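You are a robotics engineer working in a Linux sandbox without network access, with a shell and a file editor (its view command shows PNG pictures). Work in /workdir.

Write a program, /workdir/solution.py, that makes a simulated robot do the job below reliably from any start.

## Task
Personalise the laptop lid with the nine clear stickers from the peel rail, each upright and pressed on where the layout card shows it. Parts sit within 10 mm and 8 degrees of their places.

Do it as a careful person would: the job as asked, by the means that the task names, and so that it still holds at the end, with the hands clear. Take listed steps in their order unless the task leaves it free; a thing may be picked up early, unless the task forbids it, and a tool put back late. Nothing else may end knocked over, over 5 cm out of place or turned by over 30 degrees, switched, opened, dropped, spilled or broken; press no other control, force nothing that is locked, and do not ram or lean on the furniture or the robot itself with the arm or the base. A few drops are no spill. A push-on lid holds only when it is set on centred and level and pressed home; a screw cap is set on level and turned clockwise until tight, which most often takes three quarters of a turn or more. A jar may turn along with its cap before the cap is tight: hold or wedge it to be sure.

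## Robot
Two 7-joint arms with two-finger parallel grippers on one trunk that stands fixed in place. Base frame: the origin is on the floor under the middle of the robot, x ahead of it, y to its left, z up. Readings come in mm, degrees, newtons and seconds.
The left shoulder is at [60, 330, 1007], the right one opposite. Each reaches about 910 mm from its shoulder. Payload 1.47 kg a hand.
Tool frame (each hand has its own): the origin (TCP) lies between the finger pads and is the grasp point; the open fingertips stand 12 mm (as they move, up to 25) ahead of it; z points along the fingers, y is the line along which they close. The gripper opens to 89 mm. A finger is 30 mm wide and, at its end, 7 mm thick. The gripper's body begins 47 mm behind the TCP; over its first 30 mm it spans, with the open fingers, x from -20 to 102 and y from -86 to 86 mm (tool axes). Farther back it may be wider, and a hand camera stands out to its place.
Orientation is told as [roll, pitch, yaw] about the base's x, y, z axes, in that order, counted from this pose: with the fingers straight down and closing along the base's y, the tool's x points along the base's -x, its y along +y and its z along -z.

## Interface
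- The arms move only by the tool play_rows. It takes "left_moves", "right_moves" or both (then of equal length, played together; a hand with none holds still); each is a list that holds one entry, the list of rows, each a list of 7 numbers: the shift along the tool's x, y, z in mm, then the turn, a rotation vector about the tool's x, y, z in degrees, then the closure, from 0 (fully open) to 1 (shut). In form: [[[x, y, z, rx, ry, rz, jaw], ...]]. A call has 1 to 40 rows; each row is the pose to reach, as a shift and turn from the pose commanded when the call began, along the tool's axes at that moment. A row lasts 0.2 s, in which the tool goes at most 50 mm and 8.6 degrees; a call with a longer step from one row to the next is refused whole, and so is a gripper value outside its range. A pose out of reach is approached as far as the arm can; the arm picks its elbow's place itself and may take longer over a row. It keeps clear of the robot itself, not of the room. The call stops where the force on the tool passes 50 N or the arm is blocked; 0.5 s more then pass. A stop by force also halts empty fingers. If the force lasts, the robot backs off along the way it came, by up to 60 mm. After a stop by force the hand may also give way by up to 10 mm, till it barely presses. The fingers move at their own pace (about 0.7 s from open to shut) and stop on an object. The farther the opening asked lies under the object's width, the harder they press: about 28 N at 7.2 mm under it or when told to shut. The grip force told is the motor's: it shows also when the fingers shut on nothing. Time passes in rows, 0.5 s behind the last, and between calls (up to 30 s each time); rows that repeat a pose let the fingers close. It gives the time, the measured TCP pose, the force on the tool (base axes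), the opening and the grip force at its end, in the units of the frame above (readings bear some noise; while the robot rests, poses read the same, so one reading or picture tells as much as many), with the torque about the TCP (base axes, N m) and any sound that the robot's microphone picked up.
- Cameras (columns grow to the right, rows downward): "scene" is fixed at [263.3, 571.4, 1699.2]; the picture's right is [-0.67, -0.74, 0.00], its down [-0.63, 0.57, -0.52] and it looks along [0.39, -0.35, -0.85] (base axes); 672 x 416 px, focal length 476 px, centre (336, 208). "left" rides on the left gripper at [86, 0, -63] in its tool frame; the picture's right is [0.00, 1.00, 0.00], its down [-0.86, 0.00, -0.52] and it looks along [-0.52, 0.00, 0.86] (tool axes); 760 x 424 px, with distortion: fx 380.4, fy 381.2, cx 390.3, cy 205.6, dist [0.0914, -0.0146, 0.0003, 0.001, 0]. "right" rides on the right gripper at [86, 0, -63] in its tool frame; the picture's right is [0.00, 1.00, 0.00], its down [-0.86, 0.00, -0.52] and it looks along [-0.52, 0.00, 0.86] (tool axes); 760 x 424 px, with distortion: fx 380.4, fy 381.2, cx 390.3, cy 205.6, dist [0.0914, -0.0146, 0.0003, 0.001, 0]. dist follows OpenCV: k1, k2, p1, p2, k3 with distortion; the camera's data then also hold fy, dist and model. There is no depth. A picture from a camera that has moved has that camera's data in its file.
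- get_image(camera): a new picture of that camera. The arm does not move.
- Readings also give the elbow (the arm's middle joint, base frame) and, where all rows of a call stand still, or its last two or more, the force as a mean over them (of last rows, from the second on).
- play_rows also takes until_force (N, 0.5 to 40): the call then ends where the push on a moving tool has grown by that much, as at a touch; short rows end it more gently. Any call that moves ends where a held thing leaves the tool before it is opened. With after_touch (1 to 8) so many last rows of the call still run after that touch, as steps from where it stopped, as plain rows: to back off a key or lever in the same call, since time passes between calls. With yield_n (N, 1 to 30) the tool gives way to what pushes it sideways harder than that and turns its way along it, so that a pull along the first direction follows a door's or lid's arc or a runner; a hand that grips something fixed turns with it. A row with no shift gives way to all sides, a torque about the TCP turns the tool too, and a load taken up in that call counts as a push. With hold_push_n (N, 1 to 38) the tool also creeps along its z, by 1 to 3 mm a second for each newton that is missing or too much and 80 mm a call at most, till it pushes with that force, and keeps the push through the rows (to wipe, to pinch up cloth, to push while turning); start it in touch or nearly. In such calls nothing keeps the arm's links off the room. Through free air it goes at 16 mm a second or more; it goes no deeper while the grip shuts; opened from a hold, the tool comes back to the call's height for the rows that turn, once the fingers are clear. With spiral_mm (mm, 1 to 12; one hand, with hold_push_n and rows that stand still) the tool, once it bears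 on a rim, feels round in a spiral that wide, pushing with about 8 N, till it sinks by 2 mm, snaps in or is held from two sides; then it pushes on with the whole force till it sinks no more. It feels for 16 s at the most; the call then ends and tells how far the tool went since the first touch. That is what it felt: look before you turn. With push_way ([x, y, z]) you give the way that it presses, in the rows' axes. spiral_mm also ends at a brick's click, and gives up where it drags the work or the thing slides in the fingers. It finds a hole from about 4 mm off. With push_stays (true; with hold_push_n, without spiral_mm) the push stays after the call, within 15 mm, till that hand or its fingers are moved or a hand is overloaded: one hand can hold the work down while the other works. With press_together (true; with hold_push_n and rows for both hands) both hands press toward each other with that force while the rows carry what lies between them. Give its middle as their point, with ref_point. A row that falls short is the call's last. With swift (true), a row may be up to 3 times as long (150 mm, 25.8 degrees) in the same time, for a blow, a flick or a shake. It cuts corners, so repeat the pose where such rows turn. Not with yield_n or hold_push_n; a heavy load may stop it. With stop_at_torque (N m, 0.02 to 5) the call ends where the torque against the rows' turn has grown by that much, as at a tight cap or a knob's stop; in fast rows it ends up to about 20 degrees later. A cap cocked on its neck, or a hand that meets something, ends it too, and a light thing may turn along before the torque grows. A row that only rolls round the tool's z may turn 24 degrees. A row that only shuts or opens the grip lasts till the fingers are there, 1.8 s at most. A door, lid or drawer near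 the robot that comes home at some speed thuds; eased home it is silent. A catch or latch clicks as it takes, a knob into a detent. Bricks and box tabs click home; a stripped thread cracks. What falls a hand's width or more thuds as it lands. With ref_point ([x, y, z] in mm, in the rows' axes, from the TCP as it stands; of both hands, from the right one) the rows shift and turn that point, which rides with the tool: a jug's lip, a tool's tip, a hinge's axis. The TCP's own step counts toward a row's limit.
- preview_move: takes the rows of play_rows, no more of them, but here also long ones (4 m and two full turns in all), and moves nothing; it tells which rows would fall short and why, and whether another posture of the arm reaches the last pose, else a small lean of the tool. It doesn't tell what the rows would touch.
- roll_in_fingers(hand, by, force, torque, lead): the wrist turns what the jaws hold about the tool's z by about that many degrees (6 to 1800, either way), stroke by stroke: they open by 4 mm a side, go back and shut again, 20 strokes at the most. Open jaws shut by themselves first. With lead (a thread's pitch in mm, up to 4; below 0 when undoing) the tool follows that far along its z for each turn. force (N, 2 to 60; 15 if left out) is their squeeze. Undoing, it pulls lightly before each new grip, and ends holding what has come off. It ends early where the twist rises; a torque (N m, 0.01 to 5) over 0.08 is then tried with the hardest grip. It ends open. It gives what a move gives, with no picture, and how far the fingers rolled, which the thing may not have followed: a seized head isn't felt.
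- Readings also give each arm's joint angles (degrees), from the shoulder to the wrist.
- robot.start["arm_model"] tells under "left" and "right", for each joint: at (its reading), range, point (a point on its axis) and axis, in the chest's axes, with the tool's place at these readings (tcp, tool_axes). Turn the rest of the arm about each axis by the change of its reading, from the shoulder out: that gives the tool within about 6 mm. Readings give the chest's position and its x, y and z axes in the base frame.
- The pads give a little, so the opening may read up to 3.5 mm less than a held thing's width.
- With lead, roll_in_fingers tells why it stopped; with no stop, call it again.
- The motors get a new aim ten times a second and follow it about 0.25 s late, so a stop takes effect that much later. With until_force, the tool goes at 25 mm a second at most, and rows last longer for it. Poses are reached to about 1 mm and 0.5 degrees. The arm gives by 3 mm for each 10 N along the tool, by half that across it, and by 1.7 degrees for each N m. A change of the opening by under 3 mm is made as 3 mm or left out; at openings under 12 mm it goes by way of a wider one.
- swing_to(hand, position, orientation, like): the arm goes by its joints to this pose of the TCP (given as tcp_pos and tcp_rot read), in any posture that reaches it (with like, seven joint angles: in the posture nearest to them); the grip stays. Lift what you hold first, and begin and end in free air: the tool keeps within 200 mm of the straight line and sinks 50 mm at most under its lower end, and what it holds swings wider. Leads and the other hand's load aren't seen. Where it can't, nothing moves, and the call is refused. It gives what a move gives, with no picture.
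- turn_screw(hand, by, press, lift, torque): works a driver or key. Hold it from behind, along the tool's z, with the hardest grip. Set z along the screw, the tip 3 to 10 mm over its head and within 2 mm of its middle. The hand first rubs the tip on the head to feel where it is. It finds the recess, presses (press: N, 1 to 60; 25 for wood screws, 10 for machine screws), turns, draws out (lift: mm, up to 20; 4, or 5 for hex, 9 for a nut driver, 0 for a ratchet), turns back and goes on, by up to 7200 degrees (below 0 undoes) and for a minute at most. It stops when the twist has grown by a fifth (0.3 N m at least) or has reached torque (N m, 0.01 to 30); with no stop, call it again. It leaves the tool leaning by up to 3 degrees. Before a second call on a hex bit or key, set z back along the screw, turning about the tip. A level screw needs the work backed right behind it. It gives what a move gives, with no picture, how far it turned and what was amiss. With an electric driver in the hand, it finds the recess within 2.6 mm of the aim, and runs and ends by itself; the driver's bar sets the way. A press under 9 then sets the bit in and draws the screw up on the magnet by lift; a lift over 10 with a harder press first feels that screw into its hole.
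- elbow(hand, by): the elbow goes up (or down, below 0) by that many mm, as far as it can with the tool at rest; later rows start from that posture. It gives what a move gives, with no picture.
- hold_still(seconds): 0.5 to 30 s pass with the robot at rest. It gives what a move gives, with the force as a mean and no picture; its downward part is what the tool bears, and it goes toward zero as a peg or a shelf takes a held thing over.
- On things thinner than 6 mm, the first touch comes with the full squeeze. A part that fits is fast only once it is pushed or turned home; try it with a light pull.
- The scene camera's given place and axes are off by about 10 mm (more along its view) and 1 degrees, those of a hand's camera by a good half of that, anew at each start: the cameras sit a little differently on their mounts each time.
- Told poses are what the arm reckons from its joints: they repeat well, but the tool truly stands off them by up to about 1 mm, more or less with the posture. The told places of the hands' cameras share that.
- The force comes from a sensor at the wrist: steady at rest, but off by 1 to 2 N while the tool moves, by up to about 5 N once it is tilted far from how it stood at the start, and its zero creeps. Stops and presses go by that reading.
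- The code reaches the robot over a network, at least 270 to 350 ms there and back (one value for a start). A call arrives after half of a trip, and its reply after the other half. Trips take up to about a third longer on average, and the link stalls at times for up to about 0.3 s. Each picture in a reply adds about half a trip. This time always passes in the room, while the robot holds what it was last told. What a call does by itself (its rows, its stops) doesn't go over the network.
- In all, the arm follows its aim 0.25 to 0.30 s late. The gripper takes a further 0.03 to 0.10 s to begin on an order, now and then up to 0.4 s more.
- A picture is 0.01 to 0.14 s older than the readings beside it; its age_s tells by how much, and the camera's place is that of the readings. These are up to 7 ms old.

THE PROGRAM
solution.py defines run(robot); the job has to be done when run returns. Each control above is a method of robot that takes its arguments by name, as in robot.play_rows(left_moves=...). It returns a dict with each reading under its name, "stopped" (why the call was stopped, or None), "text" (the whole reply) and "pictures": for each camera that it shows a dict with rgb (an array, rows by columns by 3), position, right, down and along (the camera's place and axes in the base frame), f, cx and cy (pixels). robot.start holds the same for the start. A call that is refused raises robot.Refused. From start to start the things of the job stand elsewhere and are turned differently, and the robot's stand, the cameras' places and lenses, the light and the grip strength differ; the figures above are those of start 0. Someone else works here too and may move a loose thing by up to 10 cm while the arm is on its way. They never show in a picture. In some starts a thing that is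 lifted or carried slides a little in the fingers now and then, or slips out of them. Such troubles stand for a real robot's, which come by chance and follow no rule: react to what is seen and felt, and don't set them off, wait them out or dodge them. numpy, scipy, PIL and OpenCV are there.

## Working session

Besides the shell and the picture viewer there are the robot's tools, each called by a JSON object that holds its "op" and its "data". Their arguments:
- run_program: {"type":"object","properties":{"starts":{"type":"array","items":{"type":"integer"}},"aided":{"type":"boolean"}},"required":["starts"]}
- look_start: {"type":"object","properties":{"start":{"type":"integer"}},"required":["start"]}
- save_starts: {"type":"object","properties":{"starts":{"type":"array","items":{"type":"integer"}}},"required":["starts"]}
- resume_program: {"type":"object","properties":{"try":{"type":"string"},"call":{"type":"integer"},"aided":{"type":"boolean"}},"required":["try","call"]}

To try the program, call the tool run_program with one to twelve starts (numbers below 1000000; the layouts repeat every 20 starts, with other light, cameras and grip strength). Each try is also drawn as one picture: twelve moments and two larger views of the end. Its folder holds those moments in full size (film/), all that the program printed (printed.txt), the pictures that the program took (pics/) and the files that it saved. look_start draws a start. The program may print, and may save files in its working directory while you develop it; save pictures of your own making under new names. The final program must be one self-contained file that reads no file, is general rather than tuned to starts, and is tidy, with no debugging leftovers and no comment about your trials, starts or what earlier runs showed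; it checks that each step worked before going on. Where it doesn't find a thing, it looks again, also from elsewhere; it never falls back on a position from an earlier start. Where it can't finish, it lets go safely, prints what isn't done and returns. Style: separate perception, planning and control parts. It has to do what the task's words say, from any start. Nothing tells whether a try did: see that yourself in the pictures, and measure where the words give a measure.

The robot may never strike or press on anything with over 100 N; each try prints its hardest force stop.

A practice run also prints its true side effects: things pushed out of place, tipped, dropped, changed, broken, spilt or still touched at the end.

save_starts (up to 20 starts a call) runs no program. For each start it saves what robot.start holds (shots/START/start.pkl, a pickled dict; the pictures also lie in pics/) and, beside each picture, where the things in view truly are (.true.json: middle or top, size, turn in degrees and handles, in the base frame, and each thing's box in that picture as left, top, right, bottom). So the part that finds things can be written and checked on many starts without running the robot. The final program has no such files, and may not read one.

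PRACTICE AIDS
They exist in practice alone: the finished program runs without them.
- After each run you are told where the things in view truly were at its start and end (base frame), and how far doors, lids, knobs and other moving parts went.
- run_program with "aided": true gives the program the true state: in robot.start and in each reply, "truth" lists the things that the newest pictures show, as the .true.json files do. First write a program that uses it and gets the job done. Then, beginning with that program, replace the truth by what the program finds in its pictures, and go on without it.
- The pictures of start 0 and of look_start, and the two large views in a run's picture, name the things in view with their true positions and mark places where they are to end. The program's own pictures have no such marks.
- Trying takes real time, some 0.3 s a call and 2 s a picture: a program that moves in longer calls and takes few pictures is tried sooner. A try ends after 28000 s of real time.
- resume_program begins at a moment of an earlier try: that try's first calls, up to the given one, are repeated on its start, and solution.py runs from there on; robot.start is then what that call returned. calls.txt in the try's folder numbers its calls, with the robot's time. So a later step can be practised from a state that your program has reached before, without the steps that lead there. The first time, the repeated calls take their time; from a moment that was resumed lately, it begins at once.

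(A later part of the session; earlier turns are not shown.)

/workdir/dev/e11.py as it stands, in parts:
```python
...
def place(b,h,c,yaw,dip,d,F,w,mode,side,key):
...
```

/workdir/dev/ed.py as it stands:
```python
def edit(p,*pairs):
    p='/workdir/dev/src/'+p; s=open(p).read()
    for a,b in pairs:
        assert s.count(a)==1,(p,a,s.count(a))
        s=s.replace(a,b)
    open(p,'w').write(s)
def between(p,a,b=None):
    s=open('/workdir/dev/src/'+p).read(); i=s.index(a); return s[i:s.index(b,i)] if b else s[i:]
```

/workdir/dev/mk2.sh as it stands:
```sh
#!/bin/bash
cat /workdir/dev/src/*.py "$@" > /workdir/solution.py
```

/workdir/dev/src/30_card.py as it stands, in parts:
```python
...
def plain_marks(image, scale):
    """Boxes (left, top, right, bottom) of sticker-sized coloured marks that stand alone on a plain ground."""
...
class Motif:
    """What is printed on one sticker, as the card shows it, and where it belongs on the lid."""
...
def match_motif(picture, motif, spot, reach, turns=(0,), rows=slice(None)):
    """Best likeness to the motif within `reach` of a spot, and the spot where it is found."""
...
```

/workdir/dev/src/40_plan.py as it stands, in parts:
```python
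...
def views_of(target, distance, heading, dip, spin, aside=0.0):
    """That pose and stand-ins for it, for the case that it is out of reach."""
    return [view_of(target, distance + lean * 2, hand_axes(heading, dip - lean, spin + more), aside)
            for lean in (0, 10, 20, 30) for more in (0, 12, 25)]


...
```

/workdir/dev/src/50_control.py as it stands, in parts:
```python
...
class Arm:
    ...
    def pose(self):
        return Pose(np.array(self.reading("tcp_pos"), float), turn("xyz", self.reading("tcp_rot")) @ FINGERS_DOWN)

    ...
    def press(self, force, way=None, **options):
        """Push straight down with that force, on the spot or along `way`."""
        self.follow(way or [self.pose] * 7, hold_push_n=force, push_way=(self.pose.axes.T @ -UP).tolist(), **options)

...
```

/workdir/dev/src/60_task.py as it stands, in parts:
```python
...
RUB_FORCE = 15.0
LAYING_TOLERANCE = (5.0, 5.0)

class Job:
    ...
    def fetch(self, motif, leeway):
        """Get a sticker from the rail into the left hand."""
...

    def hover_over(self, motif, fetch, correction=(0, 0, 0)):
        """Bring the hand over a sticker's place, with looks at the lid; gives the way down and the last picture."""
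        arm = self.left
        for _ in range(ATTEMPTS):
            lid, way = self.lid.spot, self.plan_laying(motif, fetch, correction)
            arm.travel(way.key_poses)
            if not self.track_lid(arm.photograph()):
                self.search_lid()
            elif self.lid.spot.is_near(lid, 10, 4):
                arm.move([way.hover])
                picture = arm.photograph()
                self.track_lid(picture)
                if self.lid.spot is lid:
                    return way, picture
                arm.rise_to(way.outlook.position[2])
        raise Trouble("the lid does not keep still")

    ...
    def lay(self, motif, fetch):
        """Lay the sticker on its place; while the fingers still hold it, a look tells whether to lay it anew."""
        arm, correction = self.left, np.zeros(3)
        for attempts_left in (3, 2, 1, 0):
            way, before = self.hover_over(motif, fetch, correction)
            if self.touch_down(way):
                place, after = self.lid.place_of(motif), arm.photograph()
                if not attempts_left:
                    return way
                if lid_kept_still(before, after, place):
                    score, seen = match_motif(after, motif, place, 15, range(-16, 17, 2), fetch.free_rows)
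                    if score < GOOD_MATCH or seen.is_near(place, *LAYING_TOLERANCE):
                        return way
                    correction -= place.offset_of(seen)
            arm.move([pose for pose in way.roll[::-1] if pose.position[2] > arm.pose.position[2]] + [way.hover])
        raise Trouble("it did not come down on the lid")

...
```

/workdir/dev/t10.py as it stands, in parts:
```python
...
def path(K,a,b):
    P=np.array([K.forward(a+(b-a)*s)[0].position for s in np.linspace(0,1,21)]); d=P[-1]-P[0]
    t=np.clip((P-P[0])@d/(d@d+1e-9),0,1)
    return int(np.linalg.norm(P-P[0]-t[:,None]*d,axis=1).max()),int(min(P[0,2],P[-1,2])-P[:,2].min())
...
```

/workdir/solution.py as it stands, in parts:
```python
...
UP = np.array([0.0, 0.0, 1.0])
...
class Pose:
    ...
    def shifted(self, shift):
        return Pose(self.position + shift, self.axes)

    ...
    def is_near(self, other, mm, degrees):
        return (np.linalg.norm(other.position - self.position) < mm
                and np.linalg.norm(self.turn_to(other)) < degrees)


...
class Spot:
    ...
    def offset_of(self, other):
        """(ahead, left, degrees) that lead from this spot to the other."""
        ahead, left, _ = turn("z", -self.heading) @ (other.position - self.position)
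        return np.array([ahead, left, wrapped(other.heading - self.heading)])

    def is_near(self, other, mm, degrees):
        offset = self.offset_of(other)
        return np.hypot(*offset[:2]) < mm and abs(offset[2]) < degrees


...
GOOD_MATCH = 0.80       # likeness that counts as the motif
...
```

```bash
cd /workdir/dev; cat src/10_geometry.py src/20_picture.py src/25_features.py
```

```text
"""Put the clear stickers from the peel rail on the laptop lid, as the layout card shows them.

The left hand's camera reads the card and ties it to the lid by the print that both show. Each
sticker is pinched at its overhanging end, peeled off, rolled down on its place, released under
pressure and rubbed flat. Where the left arm cannot do both the pick and the laying, the right hand
peels the sticker and hands it over.
"""
import itertools
from collections import Counter
from dataclasses import dataclass

import cv2
import numpy as np
from scipy.ndimage import gaussian_filter, maximum_filter1d
from scipy.optimize import least_squares, linear_sum_assignment
from scipy.spatial.transform import Rotation

# ----------------------------------------------------------------------------
# Dimensions and geometry (mm, degrees, newtons; base frame unless stated)
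# ----------------------------------------------------------------------------

UP = np.array([0.0, 0.0, 1.0])
FINGERS_DOWN = np.diag([-1.0, 1.0, -1.0])       # tool axes at roll = pitch = yaw = 0
FINGERTIP = 24.2                                # from the TCP to the nearly shut tips
FINGER_THICKNESS = 7.0
FULL_OPENING = 89.0
SHOULDER_CLEARANCE = 262.0                      # of a wrist from the other arm's shoulder
CAMERA_SEAT = np.array([86.0, 0.0, -63.0])      # hand camera, tool frame
CAMERA_CLEAR_RAY = np.array([-0.40, 0.0, 0.917])

STICKER_COUNT = 9
STICKER_LENGTH = 52.0
STICKER_WIDTH = 38.0
TAB = STICKER_LENGTH / 3                        # the end part that folds up in the fingers
GRIP_DEPTH = 13.5                               # how much of the tab the fingers take
PLACE_TOLERANCE = (10.0, 8.0)
WORK_HEIGHT = 790.0                             # rough level of lid and rail, for the first search
CARD_FACING = np.array([-0.88, 0.0, 0.475])     # rough normal of a card that leans back and faces the robot


class Trouble(Exception):
    """A step did not work out."""


def turn(axis, degrees):
    return Rotation.from_euler(axis, degrees, degrees=True).as_matrix()


def heading_vector(heading):
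    return turn("z", heading)[:, 0]


def heading_of(vector):
    return float(np.degrees(np.arctan2(vector[1], vector[0])))


def wrapped(degrees):
    return (degrees + 180.0) % 360.0 - 180.0


def hand_axes(heading, dip, spin):
    """Fingers point along `heading`, `dip` below level.

    `spin` puts the camera behind (0), to the right (90), ahead (180) or to the left (-90).
    """
    return turn("z", heading) @ turn("y", dip - 90) @ turn("z", spin) @ FINGERS_DOWN


@dataclass
class Pose:
    position: np.ndarray
    axes: np.ndarray

    def shifted(self, shift):
        return Pose(self.position + shift, self.axes)

    def turn_to(self, other):
        """Rotation vector to the other pose, in this pose's axes."""
        return Rotation.from_matrix(self.axes.T @ other.axes).as_rotvec(degrees=True)

    def is_near(self, other, mm, degrees):
        return (np.linalg.norm(other.position - self.position) < mm
                and np.linalg.norm(self.turn_to(other)) < degrees)


@dataclass
class Spot:
    """A place on a level surface, with the heading that is 'up' for what lies there."""
    position: np.ndarray
    heading: float

    def point(self, ahead, left):
        return self.position + turn("z", self.heading) @ [ahead, left, 0.0]

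    def moved(self, ahead, left, degrees=0.0):
        return Spot(self.point(ahead, left), wrapped(self.heading + degrees))

    def offset_of(self, other):
        """(ahead, left, degrees) that lead from this spot to the other."""
        ahead, left, _ = turn("z", -self.heading) @ (other.position - self.position)
        return np.array([ahead, left, wrapped(other.heading - self.heading)])

    def is_near(self, other, mm, degrees):
        offset = self.offset_of(other)
        return np.hypot(*offset[:2]) < mm and abs(offset[2]) < degrees


class Kinematics:
    """The joints of one arm, from the model that the robot tells."""

    def __init__(self, start, side):
        model = start["arm_model"][side]
        chest, origin = np.array(start["chest axes"]).T, np.array(start["chest position"])
        self.rest = np.array(model["at"], float)
        self.limits = np.array(model["range"], float)
        self.limits[3, 0] = 28.0        # the elbow is never stretched out
        self.limits[5, 0] = 0.0         # the wrist bends one way only, so that no move has to flip it
        self.points = np.array(model["point"]) @ chest.T + origin
        self.shoulder, self.other_shoulder = self.points[1], self.points[1] * [1, -1, 1]
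        axes = np.array(model["axis"]) @ chest.T
        self.axes = axes / np.linalg.norm(axes, axis=1, keepdims=True)
        tool_axes = Rotation.from_matrix(chest @ np.array(model["tool_axes"]).T).as_matrix()
        self.tool = Pose(chest @ model["tcp"] + origin, tool_axes)

    def forward(self, joints):
        """The tool's pose, the Jacobian (turns weighted as a 300 mm lever) and the wrist's place."""
        turns = Rotation.from_rotvec(self.axes * (joints - self.rest)[:, None], degrees=True).as_matrix()
        rotation, shift = np.eye(3), np.zeros(3)
        points, axes = np.empty((7, 3)), np.empty((7, 3))
        for i in range(7):
            points[i], axes[i] = rotation @ self.points[i] + shift, rotation @ self.axes[i]
            rotation = rotation @ turns[i]
            shift = points[i] - rotation @ self.points[i]
        pose = Pose(rotation @ self.tool.position + shift, rotation @ self.tool.axes)
        return pose, np.vstack([np.cross(axes, pose.position - points).T, 300 * axes.T]), points[5]

    def solve(self, goal, seed):
        """Joint angles for a pose, by damped least squares from a seed; or None."""
        joints, (lowest, highest) = np.array(seed, float), (self.limits + [8, -8]).T
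        for _ in range(40):
            pose, jacobian, wrist = self.forward(joints)
            error = np.r_[goal.position - pose.position, 300 * cv2.Rodrigues(goal.axes @ pose.axes.T)[0].ravel()]
            if np.abs(error).max() < 0.5:
                return joints if np.linalg.norm(wrist - self.other_shoulder) > SHOULDER_CLEARANCE else None
            for _ in range(2):
                step = np.degrees(jacobian.T @ np.linalg.solve(jacobian @ jacobian.T + 100 * np.eye(6), error))
                jacobian[:, np.where(step > 0, joints >= highest, joints <= lowest)] = 0
            joints = np.clip(joints + step * 30 / max(np.abs(step).max(), 30), lowest, highest)
        return None

    def strain(self, joints):
        """Low for postures far from the joints' ends and from singularities, with the elbow up."""
        room = np.minimum(joints - self.limits[:, 0], self.limits[:, 1] - joints)
        dexterity = np.linalg.svd(self.forward(joints)[1], compute_uv=False)[-1]
        return np.sum((15 / room) ** 2) + (60 / dexterity) ** 2 + (joints[2] / 50) ** 2

    def posture(self, poses, current=None):
        """Easiest joint angles at the first pose from which the others follow, or None."""
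        base = heading_of(poses[0].position - self.shoulder) * self.axes[0, 2]
        best, lowest = None, np.inf
        for wrist, roll in itertools.product((-140, -70, 0, 70, 140), (-110, 0, 110)):
            chain = [np.array([base, 10, 0, 110, wrist, 60 - abs(wrist) / 4, roll], float)]
            for pose in poses:
                chain.append(self.solve(pose, chain[-1]))
                if chain[-1] is None:
                    break
            else:
                cost = max(self.strain(joints) for joints in chain[1:])
                if current is not None:
                    cost += np.abs(chain[1] - current).max() / 150
                if cost < lowest:
                    best, lowest = chain[1], cost
        return best


# ----------------------------------------------------------------------------
# Perception
# ----------------------------------------------------------------------------

FAINT_MATCH = 0.45      # likeness to a motif that is worth a closer look
GOOD_MATCH = 0.80       # likeness that counts as the motif


@dataclass
class Sheet:
    """A rectangle on a plane that a picture can be resampled onto, `scale` pixels a mm."""
    centre: np.ndarray
    right: np.ndarray
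    up: np.ndarray
    width: float
    height: float
    scale: float

    @classmethod
    def level(cls, spot, width, height, scale):
        ahead = heading_vector(spot.heading)
        return cls(spot.position, np.cross(ahead, UP), ahead, width, height, scale)

    @property
    def normal(self):
        return np.cross(self.right, self.up)

    @property
    def shape(self):
        return round(self.height * self.scale), round(self.width * self.scale)

    def points(self, pixels):
        flat = (np.asarray(pixels, float) - (np.array(self.shape[::-1]) - 1) / 2) / self.scale
        return self.centre + flat[..., :1] * self.right - flat[..., 1:] * self.up

    def grid(self):
        rows, columns = np.indices(self.shape)
        return self.points(np.dstack([columns, rows]))


class Mount:
    """How a hand camera truly sits, against its told place: shift and turn in its own axes."""

    def __init__(self):
        self.error = np.zeros(6)

    def correct(self, position, axes):
        return (position + axes @ self.error[:3],
                axes @ cv2.Rodrigues(np.radians(self.error[3:]))[0])


class Picture:
    def __init__(self, data, mount):
        self.rgb = np.ascontiguousarray(data["rgb"])
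        self.mount = mount
        self.slack = np.zeros(3)        # how far the arm stood off its reckoning
        self.told_position = np.array(data["position"], float)
        self.told_axes = Rotation.from_matrix(
            np.column_stack([data["right"], data["down"], data["along"]])).as_matrix()
        self.lens = np.array([[data["f"], 0, data["cx"]], [0, data.get("fy", data["f"]), data["cy"]], [0, 0, 1]])
        self.distortion = np.array(data.get("dist", np.zeros(5)), float)

    @property
    def camera(self):
        return self.mount.correct(self.told_position + self.slack, self.told_axes)

    def project(self, points):
        """Pixels of points; those far outside the view get pixels outside the picture."""
        position, axes = self.camera
        local = (np.asarray(points, float) - position) @ axes
        depth = np.maximum(local[..., 2], 1e-3)
        x, y = np.clip(local[..., 0] / depth, -1.3, 1.3), np.clip(local[..., 1] / depth, -1.0, 1.0)
        k1, k2, p1, p2, k3 = self.distortion
        r2 = x * x + y * y
        gain = 1 + r2 * (k1 + r2 * (k2 + r2 * k3))
        bent = np.stack([x * gain + 2 * p1 * x * y + p2 * (r2 + 2 * x * x),
                         y * gain + 2 * p2 * x * y + p1 * (r2 + 2 * y * y)], axis=-1)
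        return bent * np.diag(self.lens)[:2] + self.lens[:2, 2]

    def rays(self, pixels):
        flat = cv2.undistortPoints(np.asarray(pixels, float).reshape(-1, 1, 2), self.lens, self.distortion)
        return np.c_[flat[:, 0], np.ones(len(flat))] @ self.camera[1].T

    def hits(self, pixels, origin, normal):
        """Where the pixels' rays meet a plane."""
        position, rays = self.camera[0], self.rays(pixels)
        return position + rays * (((origin - position) @ normal) / (rays @ normal))[:, None]

    def middle(self, height):
        """The point at that height in the middle of what the fingers leave free of the view."""
        return self.hits([self.lens[:2, 2] - [0, 60]], height * UP, UP)[0]

    def resample(self, sheet):
        """The picture as seen on the sheet, and a mask of where it has data."""
        pixels = self.project(sheet.grid()).astype(np.float32)
        image = cv2.remap(self.rgb, pixels, None, cv2.INTER_CUBIC)
        seen = ((pixels > 1) & (pixels < np.array(self.rgb.shape[1::-1]) - 2)).all(axis=-1)
        return image, seen


class Features:
    """Keypoints of an image, for matching it with other views of the same print."""

    def __init__(self, image, mask=None):
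        grey = cv2.cvtColor(image, cv2.COLOR_RGB2GRAY)
        grey = (255 * (grey / max(np.percentile(grey, 99), 1)).clip(0, 1) ** 0.7).astype(np.uint8)
        if mask is not None:
            mask = cv2.erode(mask.astype(np.uint8), np.ones((7, 7), np.uint8))
        finder = cv2.SIFT_create(3000, contrastThreshold=0.02, enable_precise_upscale=True)
        keypoints, self.descriptors = finder.detectAndCompute(grey, mask)
        self.pixels = np.array([keypoint.pt for keypoint in keypoints]).reshape(-1, 2)

    def match(self, other, tolerance, perspective=False):
        """Pairs of pixels, here and in the other image, that agree on one mapping."""
        nothing = np.zeros((0, 2)), np.zeros((0, 2))
        if min(len(self.pixels), len(other.pixels)) < 8:
            return nothing
        nearest = cv2.BFMatcher().knnMatch(self.descriptors, other.descriptors, k=2)
        clear = {tuple(other.pixels[a.trainIdx]): a.queryIdx for a, b in nearest if a.distance < 0.85 * b.distance}
        if len(clear) < 8:
            return nothing
        here, there = self.pixels[list(clear.values())], np.array(list(clear))
        fit = cv2.findHomography if perspective else cv2.estimateAffinePartial2D
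        mapping, agree = fit(here, there, method=cv2.RANSAC, ransacReprojThreshold=tolerance, maxIters=10000)
        return nothing if mapping is None else (here[agree.ravel() > 0], there[agree.ravel() > 0])


def common_pixels(pictures, sheet):
    """For each two pictures, the pixels where both show the same points on or near the sheet."""
    features = [Features(*picture.resample(sheet)) for picture in pictures]
    links = []
    for i, j in itertools.combinations(range(len(pictures)), 2):
        here, there = features[i].match(features[j], 0.8 * sheet.scale, perspective=True)
        if len(here) >= 15:
            some = np.linspace(0, len(here) - 1, min(len(here), 50)).astype(int)
            here, there = here[some], there[some]
            links.append((pictures[i], pictures[i].project(sheet.points(here)),
                          pictures[j], pictures[j].project(sheet.points(there))))
    return links


def disagreement(links, origin, normal):
    """How far apart linked pixels fall on a plane."""
    return np.concatenate([(first.hits(here, origin, normal) - second.hits(there, origin, normal)).ravel()
                           for first, here, second, there in links])


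def calibrate(mount, pictures, place, height_known=False):
    """Fit the camera's mount to views of a level print near `place`; gives the print's height."""
    height = place[2]
    for _ in range(1 if height_known else 2):
        links = common_pixels(pictures, Sheet.level(Spot(np.r_[place[:2], height], 0), 210, 180, 1.6))
        if len(links) < 2 * len(pictures) - 3:
            raise Trouble("too few views of the lid's picture match")

        def residuals(values):
            mount.error = values[:6]
            for picture, slack in zip(pictures, values[7:].reshape(-1, 3)):
                picture.slack = slack
            return np.r_[2 * disagreement(links, values[6] * UP, UP), 20 * height_known * (values[6] - place[2]),
                         values[:3] / 8, values[3:6], 2 * values[7:]]

        fit = least_squares(residuals, np.r_[mount.error, height, np.zeros(3 * len(pictures))],
                            loss="soft_l1", max_nfev=30)
        misfit, height = np.median(np.abs(residuals(fit.x))), fit.x[6]
    if misfit > 1 or np.abs(fit.x[7:]).max() > 3:
        mount.error = np.zeros(6)
        raise Trouble("the views of the lid's picture disagree")
    return height
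```

```bash
cd /workdir/dev; cat src/30_card.py src/35_rail.py
```

```text
def disc(radius):
    return cv2.getStructuringElement(cv2.MORPH_ELLIPSE, (2 * round(radius) + 1,) * 2)


def plain_marks(image, scale):
    """Boxes (left, top, right, bottom) of sticker-sized coloured marks that stand alone on a plain ground."""
    smooth = cv2.GaussianBlur(image, (0, 0), 0.7)
    ground = cv2.medianBlur(image, 2 * round(40 * scale) + 1) + np.float32(8)
    ratio = (smooth + np.float32(8)) / ground
    coloured = (np.ptp(ratio, axis=2) > 0.2) & (np.ptp(ground, axis=2) < 0.3 * ground.max(axis=2))
    marked = np.abs(ratio - 1).max(axis=2) > 0.15
    joined = cv2.morphologyEx(coloured.astype(np.uint8), cv2.MORPH_CLOSE, disc(4 * scale))
    count, labels, stats, _ = cv2.connectedComponentsWithStats(joined)
    boxes = []
    for label in range(1, count):
        size = stats[label, 2:4] / scale
        if not (14 < size.max() < 1.1 * STICKER_LENGTH and size.min() > 3):
            continue
        near = cv2.dilate((labels == label).astype(np.uint8), disc(8 * scale))
        ring = smooth[cv2.dilate(near, disc(4 * scale)) > near] + np.float32(8)
        if (np.abs(ring / np.median(ring, axis=0) - 1).max(axis=1) > 0.15).mean() < 0.2:
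            pieces = cv2.connectedComponents((marked & (near > 0)).astype(np.uint8))[1]
            rows, columns = np.nonzero(np.isin(pieces, pieces[(labels == label) & (pieces > 0)]))
            boxes.append([columns.min(), rows.min(), columns.max(), rows.max()])
    return np.array(boxes, int).reshape(-1, 4)


def find_card(picture):
    """Rough middle of the layout card: the largest group of marks on a plain ground, or None."""
    boxes = plain_marks(picture.rgb, 0.5)
    if len(boxes) < 5:
        return None
    middles = (boxes[:, :2] + boxes[:, 2:]) / 2
    close = np.linalg.norm(middles[:, None] - middles, axis=2) < 150
    group = middles[close[close.sum(axis=1).argmax()]]
    if len(group) < 5:
        return None
    middle = (group.min(axis=0) + group.max(axis=0)) / 2
    return picture.hits([middle], (WORK_HEIGHT + 25) * UP, UP)[0]


def chroma(image):
    """Colour without brightness, as a complex number whose angle is the hue."""
    red, green, blue = np.moveaxis(image.astype(np.float32), -1, 0)
    return (red - (green + blue) / 2) + 0.866j * (green - blue)


class Motif:
    """What is printed on one sticker, as the card shows it, and where it belongs on the lid."""
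    SCALE = 2.0

    def __init__(self, patch, ground, place):
        self.white, self.place = (ground / ground.mean()).astype(np.float32), place
        colours = chroma(patch / self.white)
        total = (colours * np.abs(colours)).sum()
        self.hue = total / abs(total)
        self.shape = self.ink(colours)

    def __str__(self):
        ahead, left = self.place
        return f"the sticker for {-left:+.0f} mm across and {ahead:+.0f} mm up from the lid's print"

    def ink(self, colours):
        aligned = colours * np.conj(self.hue)
        return np.maximum(aligned.real - 1.5 * np.abs(aligned.imag), 0).astype(np.float32)

    def response(self, image, seen, scale, rows=slice(None)):
        """Likeness to the motif (or to some rows of it) for each place in a resampled image."""
        shape = cv2.resize(self.shape, None, fx=scale / self.SCALE, fy=scale / self.SCALE, interpolation=cv2.INTER_AREA)
        first, last, _ = rows.indices(len(shape))
        window, shape = slice(first, len(image) - len(shape) + last), shape[first:last]
        ink = self.ink(chroma(image[window] / self.white))
        likeness = cv2.matchTemplate(ink, shape, cv2.TM_CCOEFF_NORMED)
        strength = cv2.matchTemplate(ink, shape / shape.sum(), cv2.TM_CCORR)
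        in_view = cv2.matchTemplate(seen[window].astype(np.float32), shape / shape.sum(), cv2.TM_CCORR) > 0.99
        return likeness * np.minimum(strength / 15, 1) * in_view


def peak_of(response):
    """Height and sub-pixel place (from the middle; right, down) of the highest point."""
    row, column = np.unravel_index(response.argmax(), response.shape)
    place = np.array([column, row], float)
    for axis, (line, at) in enumerate(((response[row], column), (response[:, column], row))):
        if 0 < at < len(line) - 1:
            place[axis] += (line[at + 1] - line[at - 1]) / (2 * (2 * line[at] - line[at - 1] - line[at + 1]) + 1e-9)
    return float(response[row, column]), place - (np.array(response.shape[::-1]) - 1) / 2


def match_motif(picture, motif, spot, reach, turns=(0,), rows=slice(None)):
    """Best likeness to the motif within `reach` of a spot, and the spot where it is found."""
    best = (-1.0, spot)
    for degrees in turns:
        turned = spot.moved(0, 0, degrees)
        sheet = Sheet.level(turned, STICKER_WIDTH + 2 * reach, STICKER_LENGTH + 2 * reach, Motif.SCALE)
        score, (right, down) = peak_of(motif.response(*picture.resample(sheet), Motif.SCALE, rows))
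        if score > best[0]:
            best = score, turned.moved(-down / Motif.SCALE, -right / Motif.SCALE)
    return best


def upright_sheet(centre, normal, width, height, scale):
    """A sheet on a standing plane whose normal points to the viewer."""
    right = np.cross(UP, normal) / np.linalg.norm(np.cross(UP, normal))
    return Sheet(centre, right, np.cross(normal, right), width, height, scale)


def fit_card(pictures, rough_middle):
    """The card's plane, from views of it."""
    centre, normal = rough_middle, CARD_FACING
    for _ in range(2):
        sheet = upright_sheet(centre, normal, 260, 170, 2.0)
        links = common_pixels(pictures, sheet)
        if not links:
            raise Trouble("the views of the layout card do not match")

        def plane(values):
            tilted = normal + values[1] * sheet.right + values[2] * sheet.up
            return centre + values[0] * normal, tilted / np.linalg.norm(tilted)

        fit = least_squares(lambda values: disagreement(links, *plane(values)), np.zeros(3), loss="soft_l1")
        origin, normal = plane(fit.x)
        centre = links[0][0].hits(links[0][1], origin, normal).mean(axis=0)
    if np.percentile(np.abs(fit.fun), 75) > 3:
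        raise Trouble("the views of the layout card disagree")
    return upright_sheet(centre, normal, 260, 170, 2.0)


def find_print(card_picture, card, picture):
    """Rough middle of the print that is already on the lid and that the card shows too, or None."""
    sheet = Sheet.level(Spot(picture.middle(WORK_HEIGHT), 0), 800, 700, 1.0)
    image, seen = picture.resample(sheet)
    off_card = (sheet.grid() - card.centre)[..., 0] < -80
    _, there = Features(*card_picture.resample(card)).match(Features(image, seen & off_card), 4)
    if len(there) < 10 or np.ptp(there, axis=0).min() < 40:
        return None
    return sheet.points((there.min(axis=0) + there.max(axis=0)) / 2)


def similarity(source, target):
    """Least-squares turn and scale (as a complex factor) and the two means, for pixel pairs."""
    source, target = source @ [1, 1j], target @ [1, 1j]
    a, b = source - source.mean(), target - target.mean()
    return (b * a.conj()).sum() / (a * a.conj()).sum().real, source.mean(), target.mean()


class Lid:
    """The laptop lid, known by the print on it; `spot` is the print's middle, headed as on the card."""

    def __init__(self, top_view, middle, card_picture, card):
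        sheet = Sheet.level(Spot(middle, 0), 240, 240, 1.4)
        on_card, on_lid = Features(*card_picture.resample(card)).match(Features(*top_view.resample(sheet)), 2)
        if len(on_card) < 20:
            raise Trouble("the card's picture does not match the lid")
        factor, card_mean, lid_mean = similarity(on_card, on_lid)
        self.spot = Spot(sheet.points([lid_mean.real, lid_mean.imag]), -np.degrees(np.angle(factor)))
        shrink = sheet.scale / (abs(factor) * card.scale)
        self.on_card = Sheet(card.points([card_mean.real, card_mean.imag]), shrink * card.right, shrink * card.up,
                             460, 360, Motif.SCALE)
        self.sheet = Sheet.level(self.spot, 180, 140, 1.6)
        self.features = Features(*top_view.resample(self.sheet))

    def locate(self, picture, reach):
        """Where a picture shows the lid's spot, within about `reach` of the last one; or None."""
        sheet = Sheet.level(self.spot, self.sheet.width + 2 * reach, self.sheet.height + 2 * reach, self.sheet.scale)
        known, found = self.features.match(Features(*picture.resample(sheet)), 2.5)
        if len(known) < 15:
            return None
        factor, known_mean, found_mean = similarity(known, found)
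        if abs(abs(factor) - 1) > 0.04:
            return None
        middle = found_mean + factor / abs(factor) * ((np.array(self.sheet.shape[::-1]) - 1) / 2 @ [1, 1j] - known_mean)
        return Spot(sheet.points([middle.real, middle.imag]), wrapped(self.spot.heading - np.degrees(np.angle(factor))))

    def is_under(self, points):
        """Whether points lie over the lid, taken with a margin."""
        local = (points - self.spot.position) @ turn("z", self.spot.heading)
        return (np.abs(local[..., :2]) < [140, 180]).all(axis=-1)

    def place_of(self, motif):
        return self.spot.moved(*motif.place)


def read_layout(card_picture, lid):
    """The motifs that the card shows around the lid's print: the marks that share one ground."""
    image, seen = card_picture.resample(lid.on_card)
    seen[[0, -1]] = seen[:, [0, -1]] = False
    middles = [np.array([left + right, top + bottom]) / 2 for left, top, right, bottom in plain_marks(image, Motif.SCALE)
               if seen[top:bottom + 1, left:right + 1].all()]
    if len(middles) < STICKER_COUNT:
        raise Trouble(f"only {len(middles)} stickers were read off the card")
    size = round(STICKER_WIDTH * Motif.SCALE), round(STICKER_LENGTH * Motif.SCALE)
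    patches = [cv2.getRectSubPix(image, size, tuple(middle)) for middle in middles]
    grounds = np.array([np.median(np.concatenate([patch[:6], patch[-6:]]), axis=(0, 1)) for patch in patches])
    oddness = np.abs(grounds / np.median(grounds, axis=0) - 1).max(axis=1)
    chosen = np.argsort(oddness)[:STICKER_COUNT]
    if oddness[chosen].max() > 0.25:
        raise Trouble("not all the marks that were read lie on the card")
    places = ((np.array(lid.on_card.shape) - 1) / 2 - np.array(middles)[:, ::-1]) / Motif.SCALE
    return [Motif(patches[index], grounds[index], places[index]) for index in chosen]


def lies_in_place(picture, motif, place):
    score, seen = match_motif(picture, motif, place, 15, range(-12, 13, 3))
    return score > GOOD_MATCH and seen.is_near(place, *PLACE_TOLERANCE)


def lid_kept_still(before, after, place):
    """Whether two pictures show the same colour edges (of prints, of the lid's rim) around a sticker's place."""
    sheet = Sheet.level(place, 190, 190, 1.0)
    usable = np.linalg.norm(sheet.grid() - place.position, axis=2) > 0.6 * STICKER_LENGTH
    edges = []
    for picture in (before, after):
        image, seen = picture.resample(sheet)
        light = image.mean(axis=2)
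        bright = seen & (light > 0.4 * np.median(light[seen]))       # leaves out the black fingers
        usable &= cv2.erode(bright.astype(np.uint8), disc(5)) > 0
        edges.append(np.array(np.gradient(gaussian_filter(chroma(image) / (light + 20), 2.0))))
    first, second = (edge[:, usable].ravel() for edge in edges)
    return np.vdot(first, second).real > 0.35 * np.linalg.norm(first) * np.linalg.norm(second)


def find_row(picture, motifs, lid):
    """Rough spots of the motifs on the rail: in the straight row along which they match best."""
    best_total, best = -1.0, {}
    for heading in range(-50, 51, 5):
        sheet = Sheet.level(Spot(picture.middle(WORK_HEIGHT), heading), 800, 600, 0.8)
        image, seen = picture.resample(sheet)
        seen &= ~lid.is_under(sheet.grid())
        responses = np.array([motif.response(image, seen, sheet.scale) for motif in motifs])
        totals = maximum_filter1d(responses.max(axis=2), 17, axis=1).sum(axis=0)
        if totals.max() > best_total:
            best_total, best = totals.max(), {}
            row = int(np.flatnonzero(totals == best_total).mean())
            responses[:, np.abs(np.arange(responses.shape[1]) - row) > 9] = 0
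            for motif, response in zip(motifs, responses):
                score, offset = peak_of(response)
                if score > FAINT_MATCH:
                    best[motif] = Spot(sheet.points(offset + (np.array(sheet.shape[::-1]) - 1) / 2), heading)
    return best


def identify(pictures, motifs, line):
    """Spots of the motifs in close views of the row through `line`, each on a sticker of its own."""
    sheet = Sheet.level(line, 900, STICKER_LENGTH + 70, 1.5)
    views = [picture.resample(sheet) for picture in pictures]
    responses = np.array([np.max([motif.response(*view, sheet.scale) for view in views], axis=0) for motif in motifs])
    profiles = responses.max(axis=1)
    best, span = profiles.max(axis=0), round(STICKER_WIDTH * sheet.scale)
    columns = np.flatnonzero((best == maximum_filter1d(best, 2 * span - 1)) & (best > GOOD_MATCH))
    scores = maximum_filter1d(profiles, span // 2, axis=1)[:, columns]
    spots = {}
    for index, slot in zip(*linear_sum_assignment(scores, maximize=True)):
        if scores[index, slot] > GOOD_MATCH:
            near = np.abs(np.arange(len(best)) - columns[slot]) < span / 2
            right, down = peak_of(responses[index] * near)[1] / sheet.scale
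            spots[motifs[index]] = line.moved(-down, -right)
    return spots


def row_level(pictures, motifs, line):
    """The stickers' height, from the parallax between the views."""
    sightings = [(picture, identify([picture], motifs, line)) for picture in pictures]
    links = [(first, [first.project(here[motif].position)], second, [second.project(there[motif].position)])
             for (first, here), (second, there) in itertools.combinations(sightings, 2)
             for motif in here if motif in there]
    if not links:
        raise Trouble("no sticker on the rail was recognised in two views")
    fit = least_squares(lambda height: disagreement(links, height * UP, UP), line.position[2:], loss="cauchy")
    if np.median(np.abs(fit.fun)) > 2:
        raise Trouble("the views of the rail disagree")
    return fit.x[0]


def row_turn(pictures, spots):
    """The turn from their spots' heading at which the motifs match best together."""
    turns = np.arange(-9, 10, 1.5)
    scores = [sum(max(match_motif(picture, motif, spot, 4, [degrees])[0] for picture in pictures)
                  for motif, spot in spots.items()) for degrees in turns]
    return 1.5 * peak_of(np.array([scores]))[1][0]


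def measure_row(pictures, motifs, line):
    """Spots of those stickers that close views show in the row through `line`."""
    for _ in range(2):
        line = Spot(np.r_[line.position[:2], row_level(pictures, motifs, line)], line.heading)
        spots = identify(pictures, motifs, line)
        if not spots:
            raise Trouble("no sticker on the rail was recognised")
        line = Spot(np.mean([spot.position for spot in spots.values()], axis=0),
                    line.heading + row_turn(pictures, spots))
    return {motif: Spot(spot.position, line.heading) for motif, spot in spots.items()}
```

```bash
cd /workdir/dev; cat src/40_plan.py src/50_control.py; cat spy.py tol.py
```

```text
# ----------------------------------------------------------------------------
# Planning
# ----------------------------------------------------------------------------

PICK_DIPS = (30, 42)
LAY_DIPS = (95, 92, 100, 105)           # past upright, so that the leading finger lands on the sticker first
MAKESHIFT_LAY_DIPS = (88, 82, 75, 68, 62, 57)
RIGHT_ARM_REST = Pose(np.array([180.0, -830.0, 1070.0]), hand_axes(-80, 90, -90))
MEETING_PLACE = np.array([430.0, 0.0, 1020.0])

# First looks over the table: point looked at, distance, heading of the hand.
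CARD_SEARCH = (([740, 310], 520, 0), ([740, 450], 560, 15), ([760, 80], 560, -10), ([720, -200], 560, -30))
RAIL_SEARCH = (([610, -130], 450, -20), ([640, -230], 540, -30), ([520, -80], 540, -20), ([650, 150], 560, 0))

# Views that calibrate the camera over the lid: distance, dip, spin, how far off the middle of the picture.
CALIBRATION_VIEWS = ((300, 80, 25, 0.0), (250, 75, 90, 0.4), (170, 85, 90, -0.5),
                     (260, 62, 180, 0.0), (180, 65, 180, 0.4), (210, 75, 250, 0.5))


def view_of(target, distance, axes, aside=0.0):
    """The pose from which the hand's camera sees the target past the fingers."""
    return Pose(target - axes @ (CAMERA_SEAT + distance * (CAMERA_CLEAR_RAY + [0, aside, 0])), axes)


def views_of(target, distance, heading, dip, spin, aside=0.0):
    """That pose and stand-ins for it, for the case that it is out of reach."""
    return [view_of(target, distance + lean * 2, hand_axes(heading, dip - lean, spin + more), aside)
            for lean in (0, 10, 20, 30) for more in (0, 12, 25)]


def rail_views(line, left_end, right_end):
    """Choices of poses for close views of a row that reaches so far to the left and right of `line`."""
    middle, quarter = (left_end + right_end) / 2, (left_end - right_end) / 4
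    return [views_of(line.point(0, middle + quarter), 250, line.heading, 90, 10),
            views_of(line.point(0, middle - quarter), 270, line.heading - 25, 85, 25),
            views_of(line.point(0, middle - 1.5 * quarter), 300, line.heading - 60, 65, 25)]


def lid_views(point):
    """Choices of poses for wide views of a point on the lid, from several sides on account of glare."""
    return [views_of(point, distance, 0, dip, spin) for distance, dip, spin in ((400, 70, 180), (300, 70, 20), (300, 80, 90))]


def fingertips_at(point, axes):
    return Pose(point - FINGERTIP * axes[:, 2], axes)


def fold_of(sticker):
    """Where the tab at the near end of a sticker folds up."""
    return sticker.moved(TAB - STICKER_LENGTH / 2, 0)


def pinch_pose(fold, dip, spin, depth=GRIP_DEPTH):
    """The hand's pose when it holds the tab that rises from this fold."""
    axes = hand_axes(fold.heading, dip, spin)
    return fingertips_at(fold.position - (TAB - depth) * axes[:, 2], axes)


class Peel:
    """The way to pinch the end of a sticker that overhangs the rail, and to peel it off."""

    def __init__(self, sticker, dip, spin):
        creep = (dip - PICK_DIPS[0]) / 6        # a steeper pinch draws the tab out a little as it shuts
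        self.sticker, grip = sticker, pinch_pose(fold_of(sticker), dip, spin, GRIP_DEPTH + creep)
        along, ahead = grip.axes[:, 2], heading_vector(sticker.heading)
        self.ready = grip.shifted(35 * UP - 45 * along)
        self.entry = self.ready.shifted(50 * UP)
        self.approach = [grip.shifted(-back * along) for back in (30, 15, 0, 0, 0)]
        self.lift = [grip.shifted(up * UP + on * ahead) for up, on in ((5, 0), (15, 3), (40, 10), (80, 10), (115, -10))]
        self.key_poses = [self.entry, grip, self.lift[-1]]


def meeting_poses(side):
    """A hand's poses before and at a hand-over; the sticker stands on edge, so that it cannot droop."""
    axes = hand_axes(90, 5, 180) if side == "right" else hand_axes(-90, -5, 180)
    meeting = fingertips_at(MEETING_PLACE - (STICKER_LENGTH / 2 - GRIP_DEPTH) * axes[:, 2], axes)
    return [meeting.shifted(-90 * axes[:, 2]), meeting]


@dataclass(frozen=True)
class Fetch:
    """Which hand peels a sticker, and how. After a hand-over the left hand holds it by its upper end."""
    side: str
    dip: float
    spin: float

    @property
    def by_top(self):
        return self.side == "right"

    @property
    def free_rows(self):
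        """The rows of the motif that the left hand's fingers leave in view."""
        half = round(STICKER_LENGTH * Motif.SCALE / 2)
        return slice(half, None) if self.by_top else slice(half)


class LayDown:
    """The way to roll a sticker down from its free end, so that no part of it is dragged over the lid."""

    def __init__(self, place, fetch, dip, lid):
        lying = place.moved(0, 0, 180) if fetch.by_top else place
        self.ahead = ahead = heading_vector(lying.heading)
        self.pins = dip > 85        # whether the leading finger lands on the sticker, which else slips on a little
        fold, spin = fold_of(lying).moved(-1 if self.pins else -2.5, 0), -fetch.spin if fetch.by_top else fetch.spin
        self.down = down = pinch_pose(fold, dip, spin)

        # The free end meets the lid nearly upright and on its way back, so that it bends the right way.
        first_dip, arc = min(dip, LAY_DIPS[0]), []
        lean = max(first_dip - 90, 0)
        for share in np.linspace(1, 0, 8)[:-1]:
            held_at = dip + (first_dip - dip) * share
            slopes = np.radians([72 * share, (144 * share + held_at) / 3])
            on = TAB * (2 - np.cos(slopes).sum()) + (3 + lean) * share
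            arc.append(pinch_pose(fold, held_at, spin).shifted(on * ahead + TAB * np.sin(slopes).sum() * UP))
        lead_in = UP + (1 + lean / 8) * ahead
        self.outlook = view_of(lid.position, 270, turn("y", -10) @ down.axes)
        self.hover = down.shifted(90 * UP + 30 * ahead)
        self.roll = [arc[0].shifted(gap * lead_in) for gap in (8, 8, 4)] + arc
        self.roll += [down.shifted(gap * UP + on * ahead) for gap, on in ((9, 2), (5, 0), (2, 0))]
        self.key_poses = [self.outlook, self.hover, self.roll[0], down, down.shifted(-30 * ahead)]

        # The lower edge of the shut fingertips rubs the middle of the sticker, then its whole face.
        edge, end, side = np.sign(dip - 90) * FINGER_THICKNESS, STICKER_LENGTH / 2 - 4, 4
        stops = ((0, 0), (end, 0), (end, side), (-end, side), (-end, -side), (end, -side))
        self.strokes = [fingertips_at(lying.point(on - edge, left), down.axes) for on, left in stops]


def plan_lay_down(kinematics, place, fetch, lid, dips=LAY_DIPS):
    """The first way to lay the sticker that the arm can reach, or None."""
    ways = (LayDown(place, fetch, dip, lid) for dip in dips)
    return next((way for way in ways if kinematics.posture(way.key_poses) is not None), None)


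def plan_fetch(kinematics, sticker, place, lid, ruled_out):
    """The simplest way to get a sticker into the left hand such that it can then be laid."""
    for lay_dips in (LAY_DIPS, MAKESHIFT_LAY_DIPS):
        for side, spin, dip in itertools.product(("left", "right"), (90, -90), PICK_DIPS):
            fetch = Fetch(side, dip, spin)
            if (fetch not in ruled_out and kinematics[side].posture(Peel(sticker, dip, spin).key_poses) is not None
                    and plan_lay_down(kinematics["left"], place, fetch, lid, lay_dips) is not None):
                return fetch
    raise Trouble("neither hand can reach it")


# ----------------------------------------------------------------------------
# Control
# ----------------------------------------------------------------------------

class OutOfReach(Trouble):
    """An arm did not get to a pose."""


class Arm:
    """Moves one hand in base-frame poses; `readings` are the robot's latest, shared by both arms."""

    def __init__(self, robot, side, readings):
        self.robot, self.side, self.readings = robot, side, readings
        self.kinematics = Kinematics(robot.start, side)
        self.mount = Mount()
        self.opening = FULL_OPENING

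    def reading(self, name):
        return self.readings[f"{self.side}_{name}"]

    @property
    def pose(self):
        return Pose(np.array(self.reading("tcp_pos"), float), turn("xyz", self.reading("tcp_rot")) @ FINGERS_DOWN)

    @property
    def joints(self):
        return np.array(self.reading("joint angles"), float)

    def holds_film(self):
        return self.opening == 0 and self.reading("width") > 0.15

    def photograph(self):
        return Picture(self.robot.get_image(camera=self.side)["pictures"][self.side], self.mount)

    def command(self, control, **arguments):
        try:
            self.readings.update(control(**arguments))
        except self.robot.Refused as refusal:
            raise OutOfReach(f"a move of the {self.side} arm was refused ({refusal})") from refusal

    def follow(self, way, step=40.0, opening=None, **options):
        """Go through the poses of `way` in rows of at most `step`, while the fingers go to `opening`."""
        opening = self.opening if opening is None else opening
        start = last = self.pose
        rows = []
        for goal in way:
            shift, rotation = goal.position - last.position, last.turn_to(goal)
            count = int(max(np.linalg.norm(shift) / step, np.linalg.norm(rotation) / 8)) + 1
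            for share in np.arange(1, count + 1) / count:
                here = Pose(last.position + share * shift,
                            last.axes @ Rotation.from_rotvec(share * rotation, degrees=True).as_matrix())
                rows.append([*(start.axes.T @ (here.position - start.position)).tolist(),
                             *start.turn_to(here).tolist(), 1 - opening / FULL_OPENING])
            last = goal
        self.command(self.robot.play_rows, **{f"{self.side}_moves": [rows]}, **options)
        self.opening = opening

    def press(self, force, way=None, **options):
        """Push straight down with that force, on the spot or along `way`."""
        self.follow(way or [self.pose] * 7, hold_push_n=force, push_way=(self.pose.axes.T @ -UP).tolist(), **options)

    def stroke(self, force, way, step):
        """Push down along `way`, taken level from where the hand is; what a stop cuts short is made up."""
        for _ in range(3):
            self.press(force, [pose.shifted((self.pose.position[2] - pose.position[2]) * UP) for pose in way], step=step)
            if np.linalg.norm((self.pose.position - way[-1].position)[:2]) < 4:
                return

    def move(self, way, step=40.0):
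        """Follow `way` through free air and make sure that the hand has come to its end."""
        self.follow(way, step)
        for _ in range(2):
            may_go_on = self.pose.is_near(way[-1], 25, 8) or "left the tool" in (self.readings["stopped"] or "")
            if may_go_on and not self.pose.is_near(way[-1], 1.5, 1) and not self.is_pushing():
                self.follow([way[-1]] * 2)
        if not self.pose.is_near(way[-1], 4, 2):
            raise OutOfReach(f"the {self.side} hand did not reach its pose")

    def is_pushing(self):
        return np.linalg.norm(self.reading("wrist_force")) > 10

    def rise_to(self, height):
        if self.pose.position[2] < height:
            self.follow([self.pose.shifted((height - self.pose.position[2]) * UP)], step=20)

    def set_opening(self, opening):
        if opening != self.opening:
            self.follow([self.pose], opening=opening)

    def first_reachable(self, poses):
        return next((pose for pose in poses if self.kinematics.posture([pose]) is not None), poses[-1])

    def travel(self, poses):
        """Go through free air to the first pose, in a posture from which the others can follow."""
        posture = self.kinematics.posture(poses, self.joints)
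        if posture is None:
            raise OutOfReach(f"a pose is out of the {self.side} arm's reach")
        self.swing(poses[0], posture)
        if not self.pose.is_near(poses[0], 4, 2):
            self.move(poses[:1])

    def swing(self, goal, posture, splits=2):
        """Swing by the joints; a swing that is too wide for one go is made in halves."""
        angles = Rotation.from_matrix(goal.axes @ FINGERS_DOWN).as_euler("xyz", degrees=True)
        try:
            self.command(self.robot.swing_to, hand=self.side, position=goal.position.tolist(),
                         orientation=angles.tolist(), like=posture.tolist())
        except OutOfReach:
            if not splits:
                return self.move([goal])
            halfway = (self.joints + posture) / 2
            stop = self.kinematics.forward(halfway)[0]
            stop.position[2] = max(stop.position[2], goal.position[2], self.pose.position[2])
            self.swing(stop, halfway, splits - 1)
            self.swing(goal, posture, splits - 1)


# ---- development logging (not part of the final program)
import functools, time as _time, traceback, pickle as _pickle
_TARGET={'fir':(-135.4,31.4),'sun':(115.9,70.2),'mountain':(115.9,7),'letter r':(-126.8,-79),'letter i':(-84.5,-79),'letter d':(-42,-79),'letter e':(1,-79),'letter o':(84.3,-79),'letter n':(127.5,-79)}
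_T={}; _N=[0]; _JOB=[None]
np.set_printoptions(precision=1,suppress=True,linewidth=200)
def _name(m): return min(_TARGET,key=lambda k:np.hypot(_TARGET[k][0]+22+m.place[1],_TARGET[k][1]-20.5-m.place[0]))
def _state(k):
    t=_T.get(f'clear {k} sticker'); lap=_T.get('laptop')
    if not t or not lap: return ''
    goal=Spot(np.array(lap['centre'],float),lap['yaw']-90).moved(_TARGET[k][1],-_TARGET[k][0])
    return f"[{k}: off {goal.offset_of(Spot(np.array(t['centre'],float),t['yaw']+90))} tilt {t['tilt']} z {t['foot_top_z']}]"
class _Spy:
    def __init__(self,robot): self._r=robot; self.start=robot.start; self.Refused=robot.Refused; self._take(robot.start)
    def _take(self,r): _T.update({t['name']:t for t in r.get('truth',[])})
    def __getattr__(self,n):
        def call(**k):
            _N[0]+=1
            try: r=getattr(self._r,n)(**k)
            except self.Refused as e: _N[0]-=1; print('##   REFUSED call',_N[0],n,k.get('hand'),np.round(k.get('like',0)),str(e)[:150]); raise
            self._take(r)
            if r.get('stopped'): print('##   STOP call',_N[0],n,r['stopped'],[x for x in k if 'moves' not in x],r['text'][:200].replace('\n',' '))
            return r
        return call
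def _wrap(cls,n):
    f=getattr(cls,n)
    def g(self,*a,**k):
        _JOB[0]=self
        for x in a:
            if isinstance(x,Motif): self._m=_name(x)
            if isinstance(x,Fetch): print('##  ',x)
        try: return f(self,*a,**k)
        except Trouble as e: print('##   TROUBLE in',n,e); raise
        finally:
            rd=self.left.readings
            print('##',n,'call',_N[0],'t',rd['clock'],'w',rd['left_width'],rd['right_width'],_state(self._m) if hasattr(self,'_m') else '',flush=True)
            if n=='read_card' and self.lid is not None:
                print('##   lid',self.lid.spot.position,round(self.lid.spot.heading,1),'mount',self.left.mount.error,len(self.motifs))
                try: _pickle.dump((self.left.mount.error,self.lid.spot.position,self.lid.spot.heading,[vars(m) for m in self.motifs]),open('state.pkl','wb'))
                except Exception as e: print(e)
            if n=='survey_rail':
                for m,s in self.on_rail.items():
                    t=_T.get(f'clear {_name(m)} sticker')
                    print('##   ',_name(m),s.position,round(s.heading,1),Spot(np.array(t['centre'],float),t['yaw']+90).offset_of(s) if t else '')
    setattr(cls,n,g)
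for _n in ('read_card','survey_rail','peel','hand_over','lay','release','rub_down','put_back','search_lid'):
    if hasattr(Job,_n): _wrap(Job,_n)
_mm=match_motif
import sys as _sys
def match_motif(picture,motif,spot,*a):
    r=_mm(picture,motif,spot,*a); who=_sys._getframe(1).f_code.co_name
    if who in('peel','lay','lies_in_place'): print('##   see',who,_name(motif),round(r[0],2),spot.offset_of(r[1]))
    return r
_loc=Lid.locate
def _locate(self,p,reach):
    r=_loc(self,p,reach)
    if r is None or not r.is_near(self.spot,1.5,.7): print('##   lid',_sys._getframe(2).f_code.co_name,_sys._getframe(2).f_lineno,None if r is None else self.spot.offset_of(r))
    return r
Lid.locate=_locate
_ks=lid_kept_still
def lid_kept_still(*a):
    r=_ks(*a)
    if not r: print('##   lid moved at touch-down')
    return r
_fl=Job.feel_lid
def _feel(self,p):
    r=_fl(self,p); print('##   felt',p,r); return r
Job.feel_lid=_feel
_run=run
def run(robot):
    try: _run(_Spy(robot))
    except Exception: print('## CRASH',traceback.format_exc())
    for k in _TARGET: print('## END',_state(k))
    print('\n'*3000)
LAYING_TOLERANCE=(5,99)
```

```bash
cd /workdir/dev; cat > /tmp/fix.py <<'EOF'
import sys; sys.path.insert(0,'/workdir/dev')
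from ed import edit
edit('60_task.py',
 ("LAYING_TOLERANCE = (5.0, 5.0)","LAYING_TOLERANCE = 5.0"),
 ("correction=(0, 0, 0)","correction=(0, 0)"),
 ("arm, correction = self.left, np.zeros(3)","arm, correction = self.left, np.zeros(2)"),
 ("""                    score, seen = match_motif(after, motif, place, 15, range(-16, 17, 2), fetch.free_rows)
                    if score < GOOD_MATCH or seen.is_near(place, *LAYING_TOLERANCE):
                        return way
                    correction -= place.offset_of(seen)
""","""                    score, seen = match_motif(after, motif, place, 15, range(-6, 7, 3), fetch.free_rows)
                    miss = place.offset_of(seen)[:2]
                    if score < GOOD_MATCH or np.linalg.norm(miss) < LAYING_TOLERANCE:
                        return way
                    correction -= miss
"""))
edit('30_card.py',
 ("""    middles = [np.array([left + right, top + bottom]) / 2 for left, top, right, bottom in plain_marks(image, Motif.SCALE)
               if seen[top:bottom + 1, left:right + 1].all()]
""","""    middles = [np.array([left + right, top + bottom]) / 2
               for left, top, right, bottom in plain_marks(image, Motif.SCALE)
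               if seen[top:bottom + 1, left:right + 1].all()]
"""))
edit('40_plan.py',
 ("""    return [views_of(point, distance, 0, dip, spin) for distance, dip, spin in ((400, 70, 180), (300, 70, 20), (300, 80, 90))]
""","""    return [views_of(point, distance, 0, dip, spin)
            for distance, dip, spin in ((400, 70, 180), (300, 70, 20), (300, 80, 90))]
"""))
edit('50_control.py',
 ("""            self.press(force, [pose.shifted((self.pose.position[2] - pose.position[2]) * UP) for pose in way], step=step)
""","""            level = self.pose.position[2]
            self.press(force, [pose.shifted((level - pose.position[2]) * UP) for pose in way], step=step)
"""))
EOF
python3 /tmp/fix.py; ./mk2.sh; awk 'length>120{print FILENAME": "FNR}' ../solution.py; python3 -m pyflakes ../solution.py 2>&1 | head; python3 -c "import ast;ast.parse(open('/workdir/solution.py').read())"; wc -l ../solution.py; ls ../runs | tail -5
```

```text
python3.13: No module named pyflakes
1239 ../solution.py
033_start218
034_start118
035_start118
036_start118
037_start118
```

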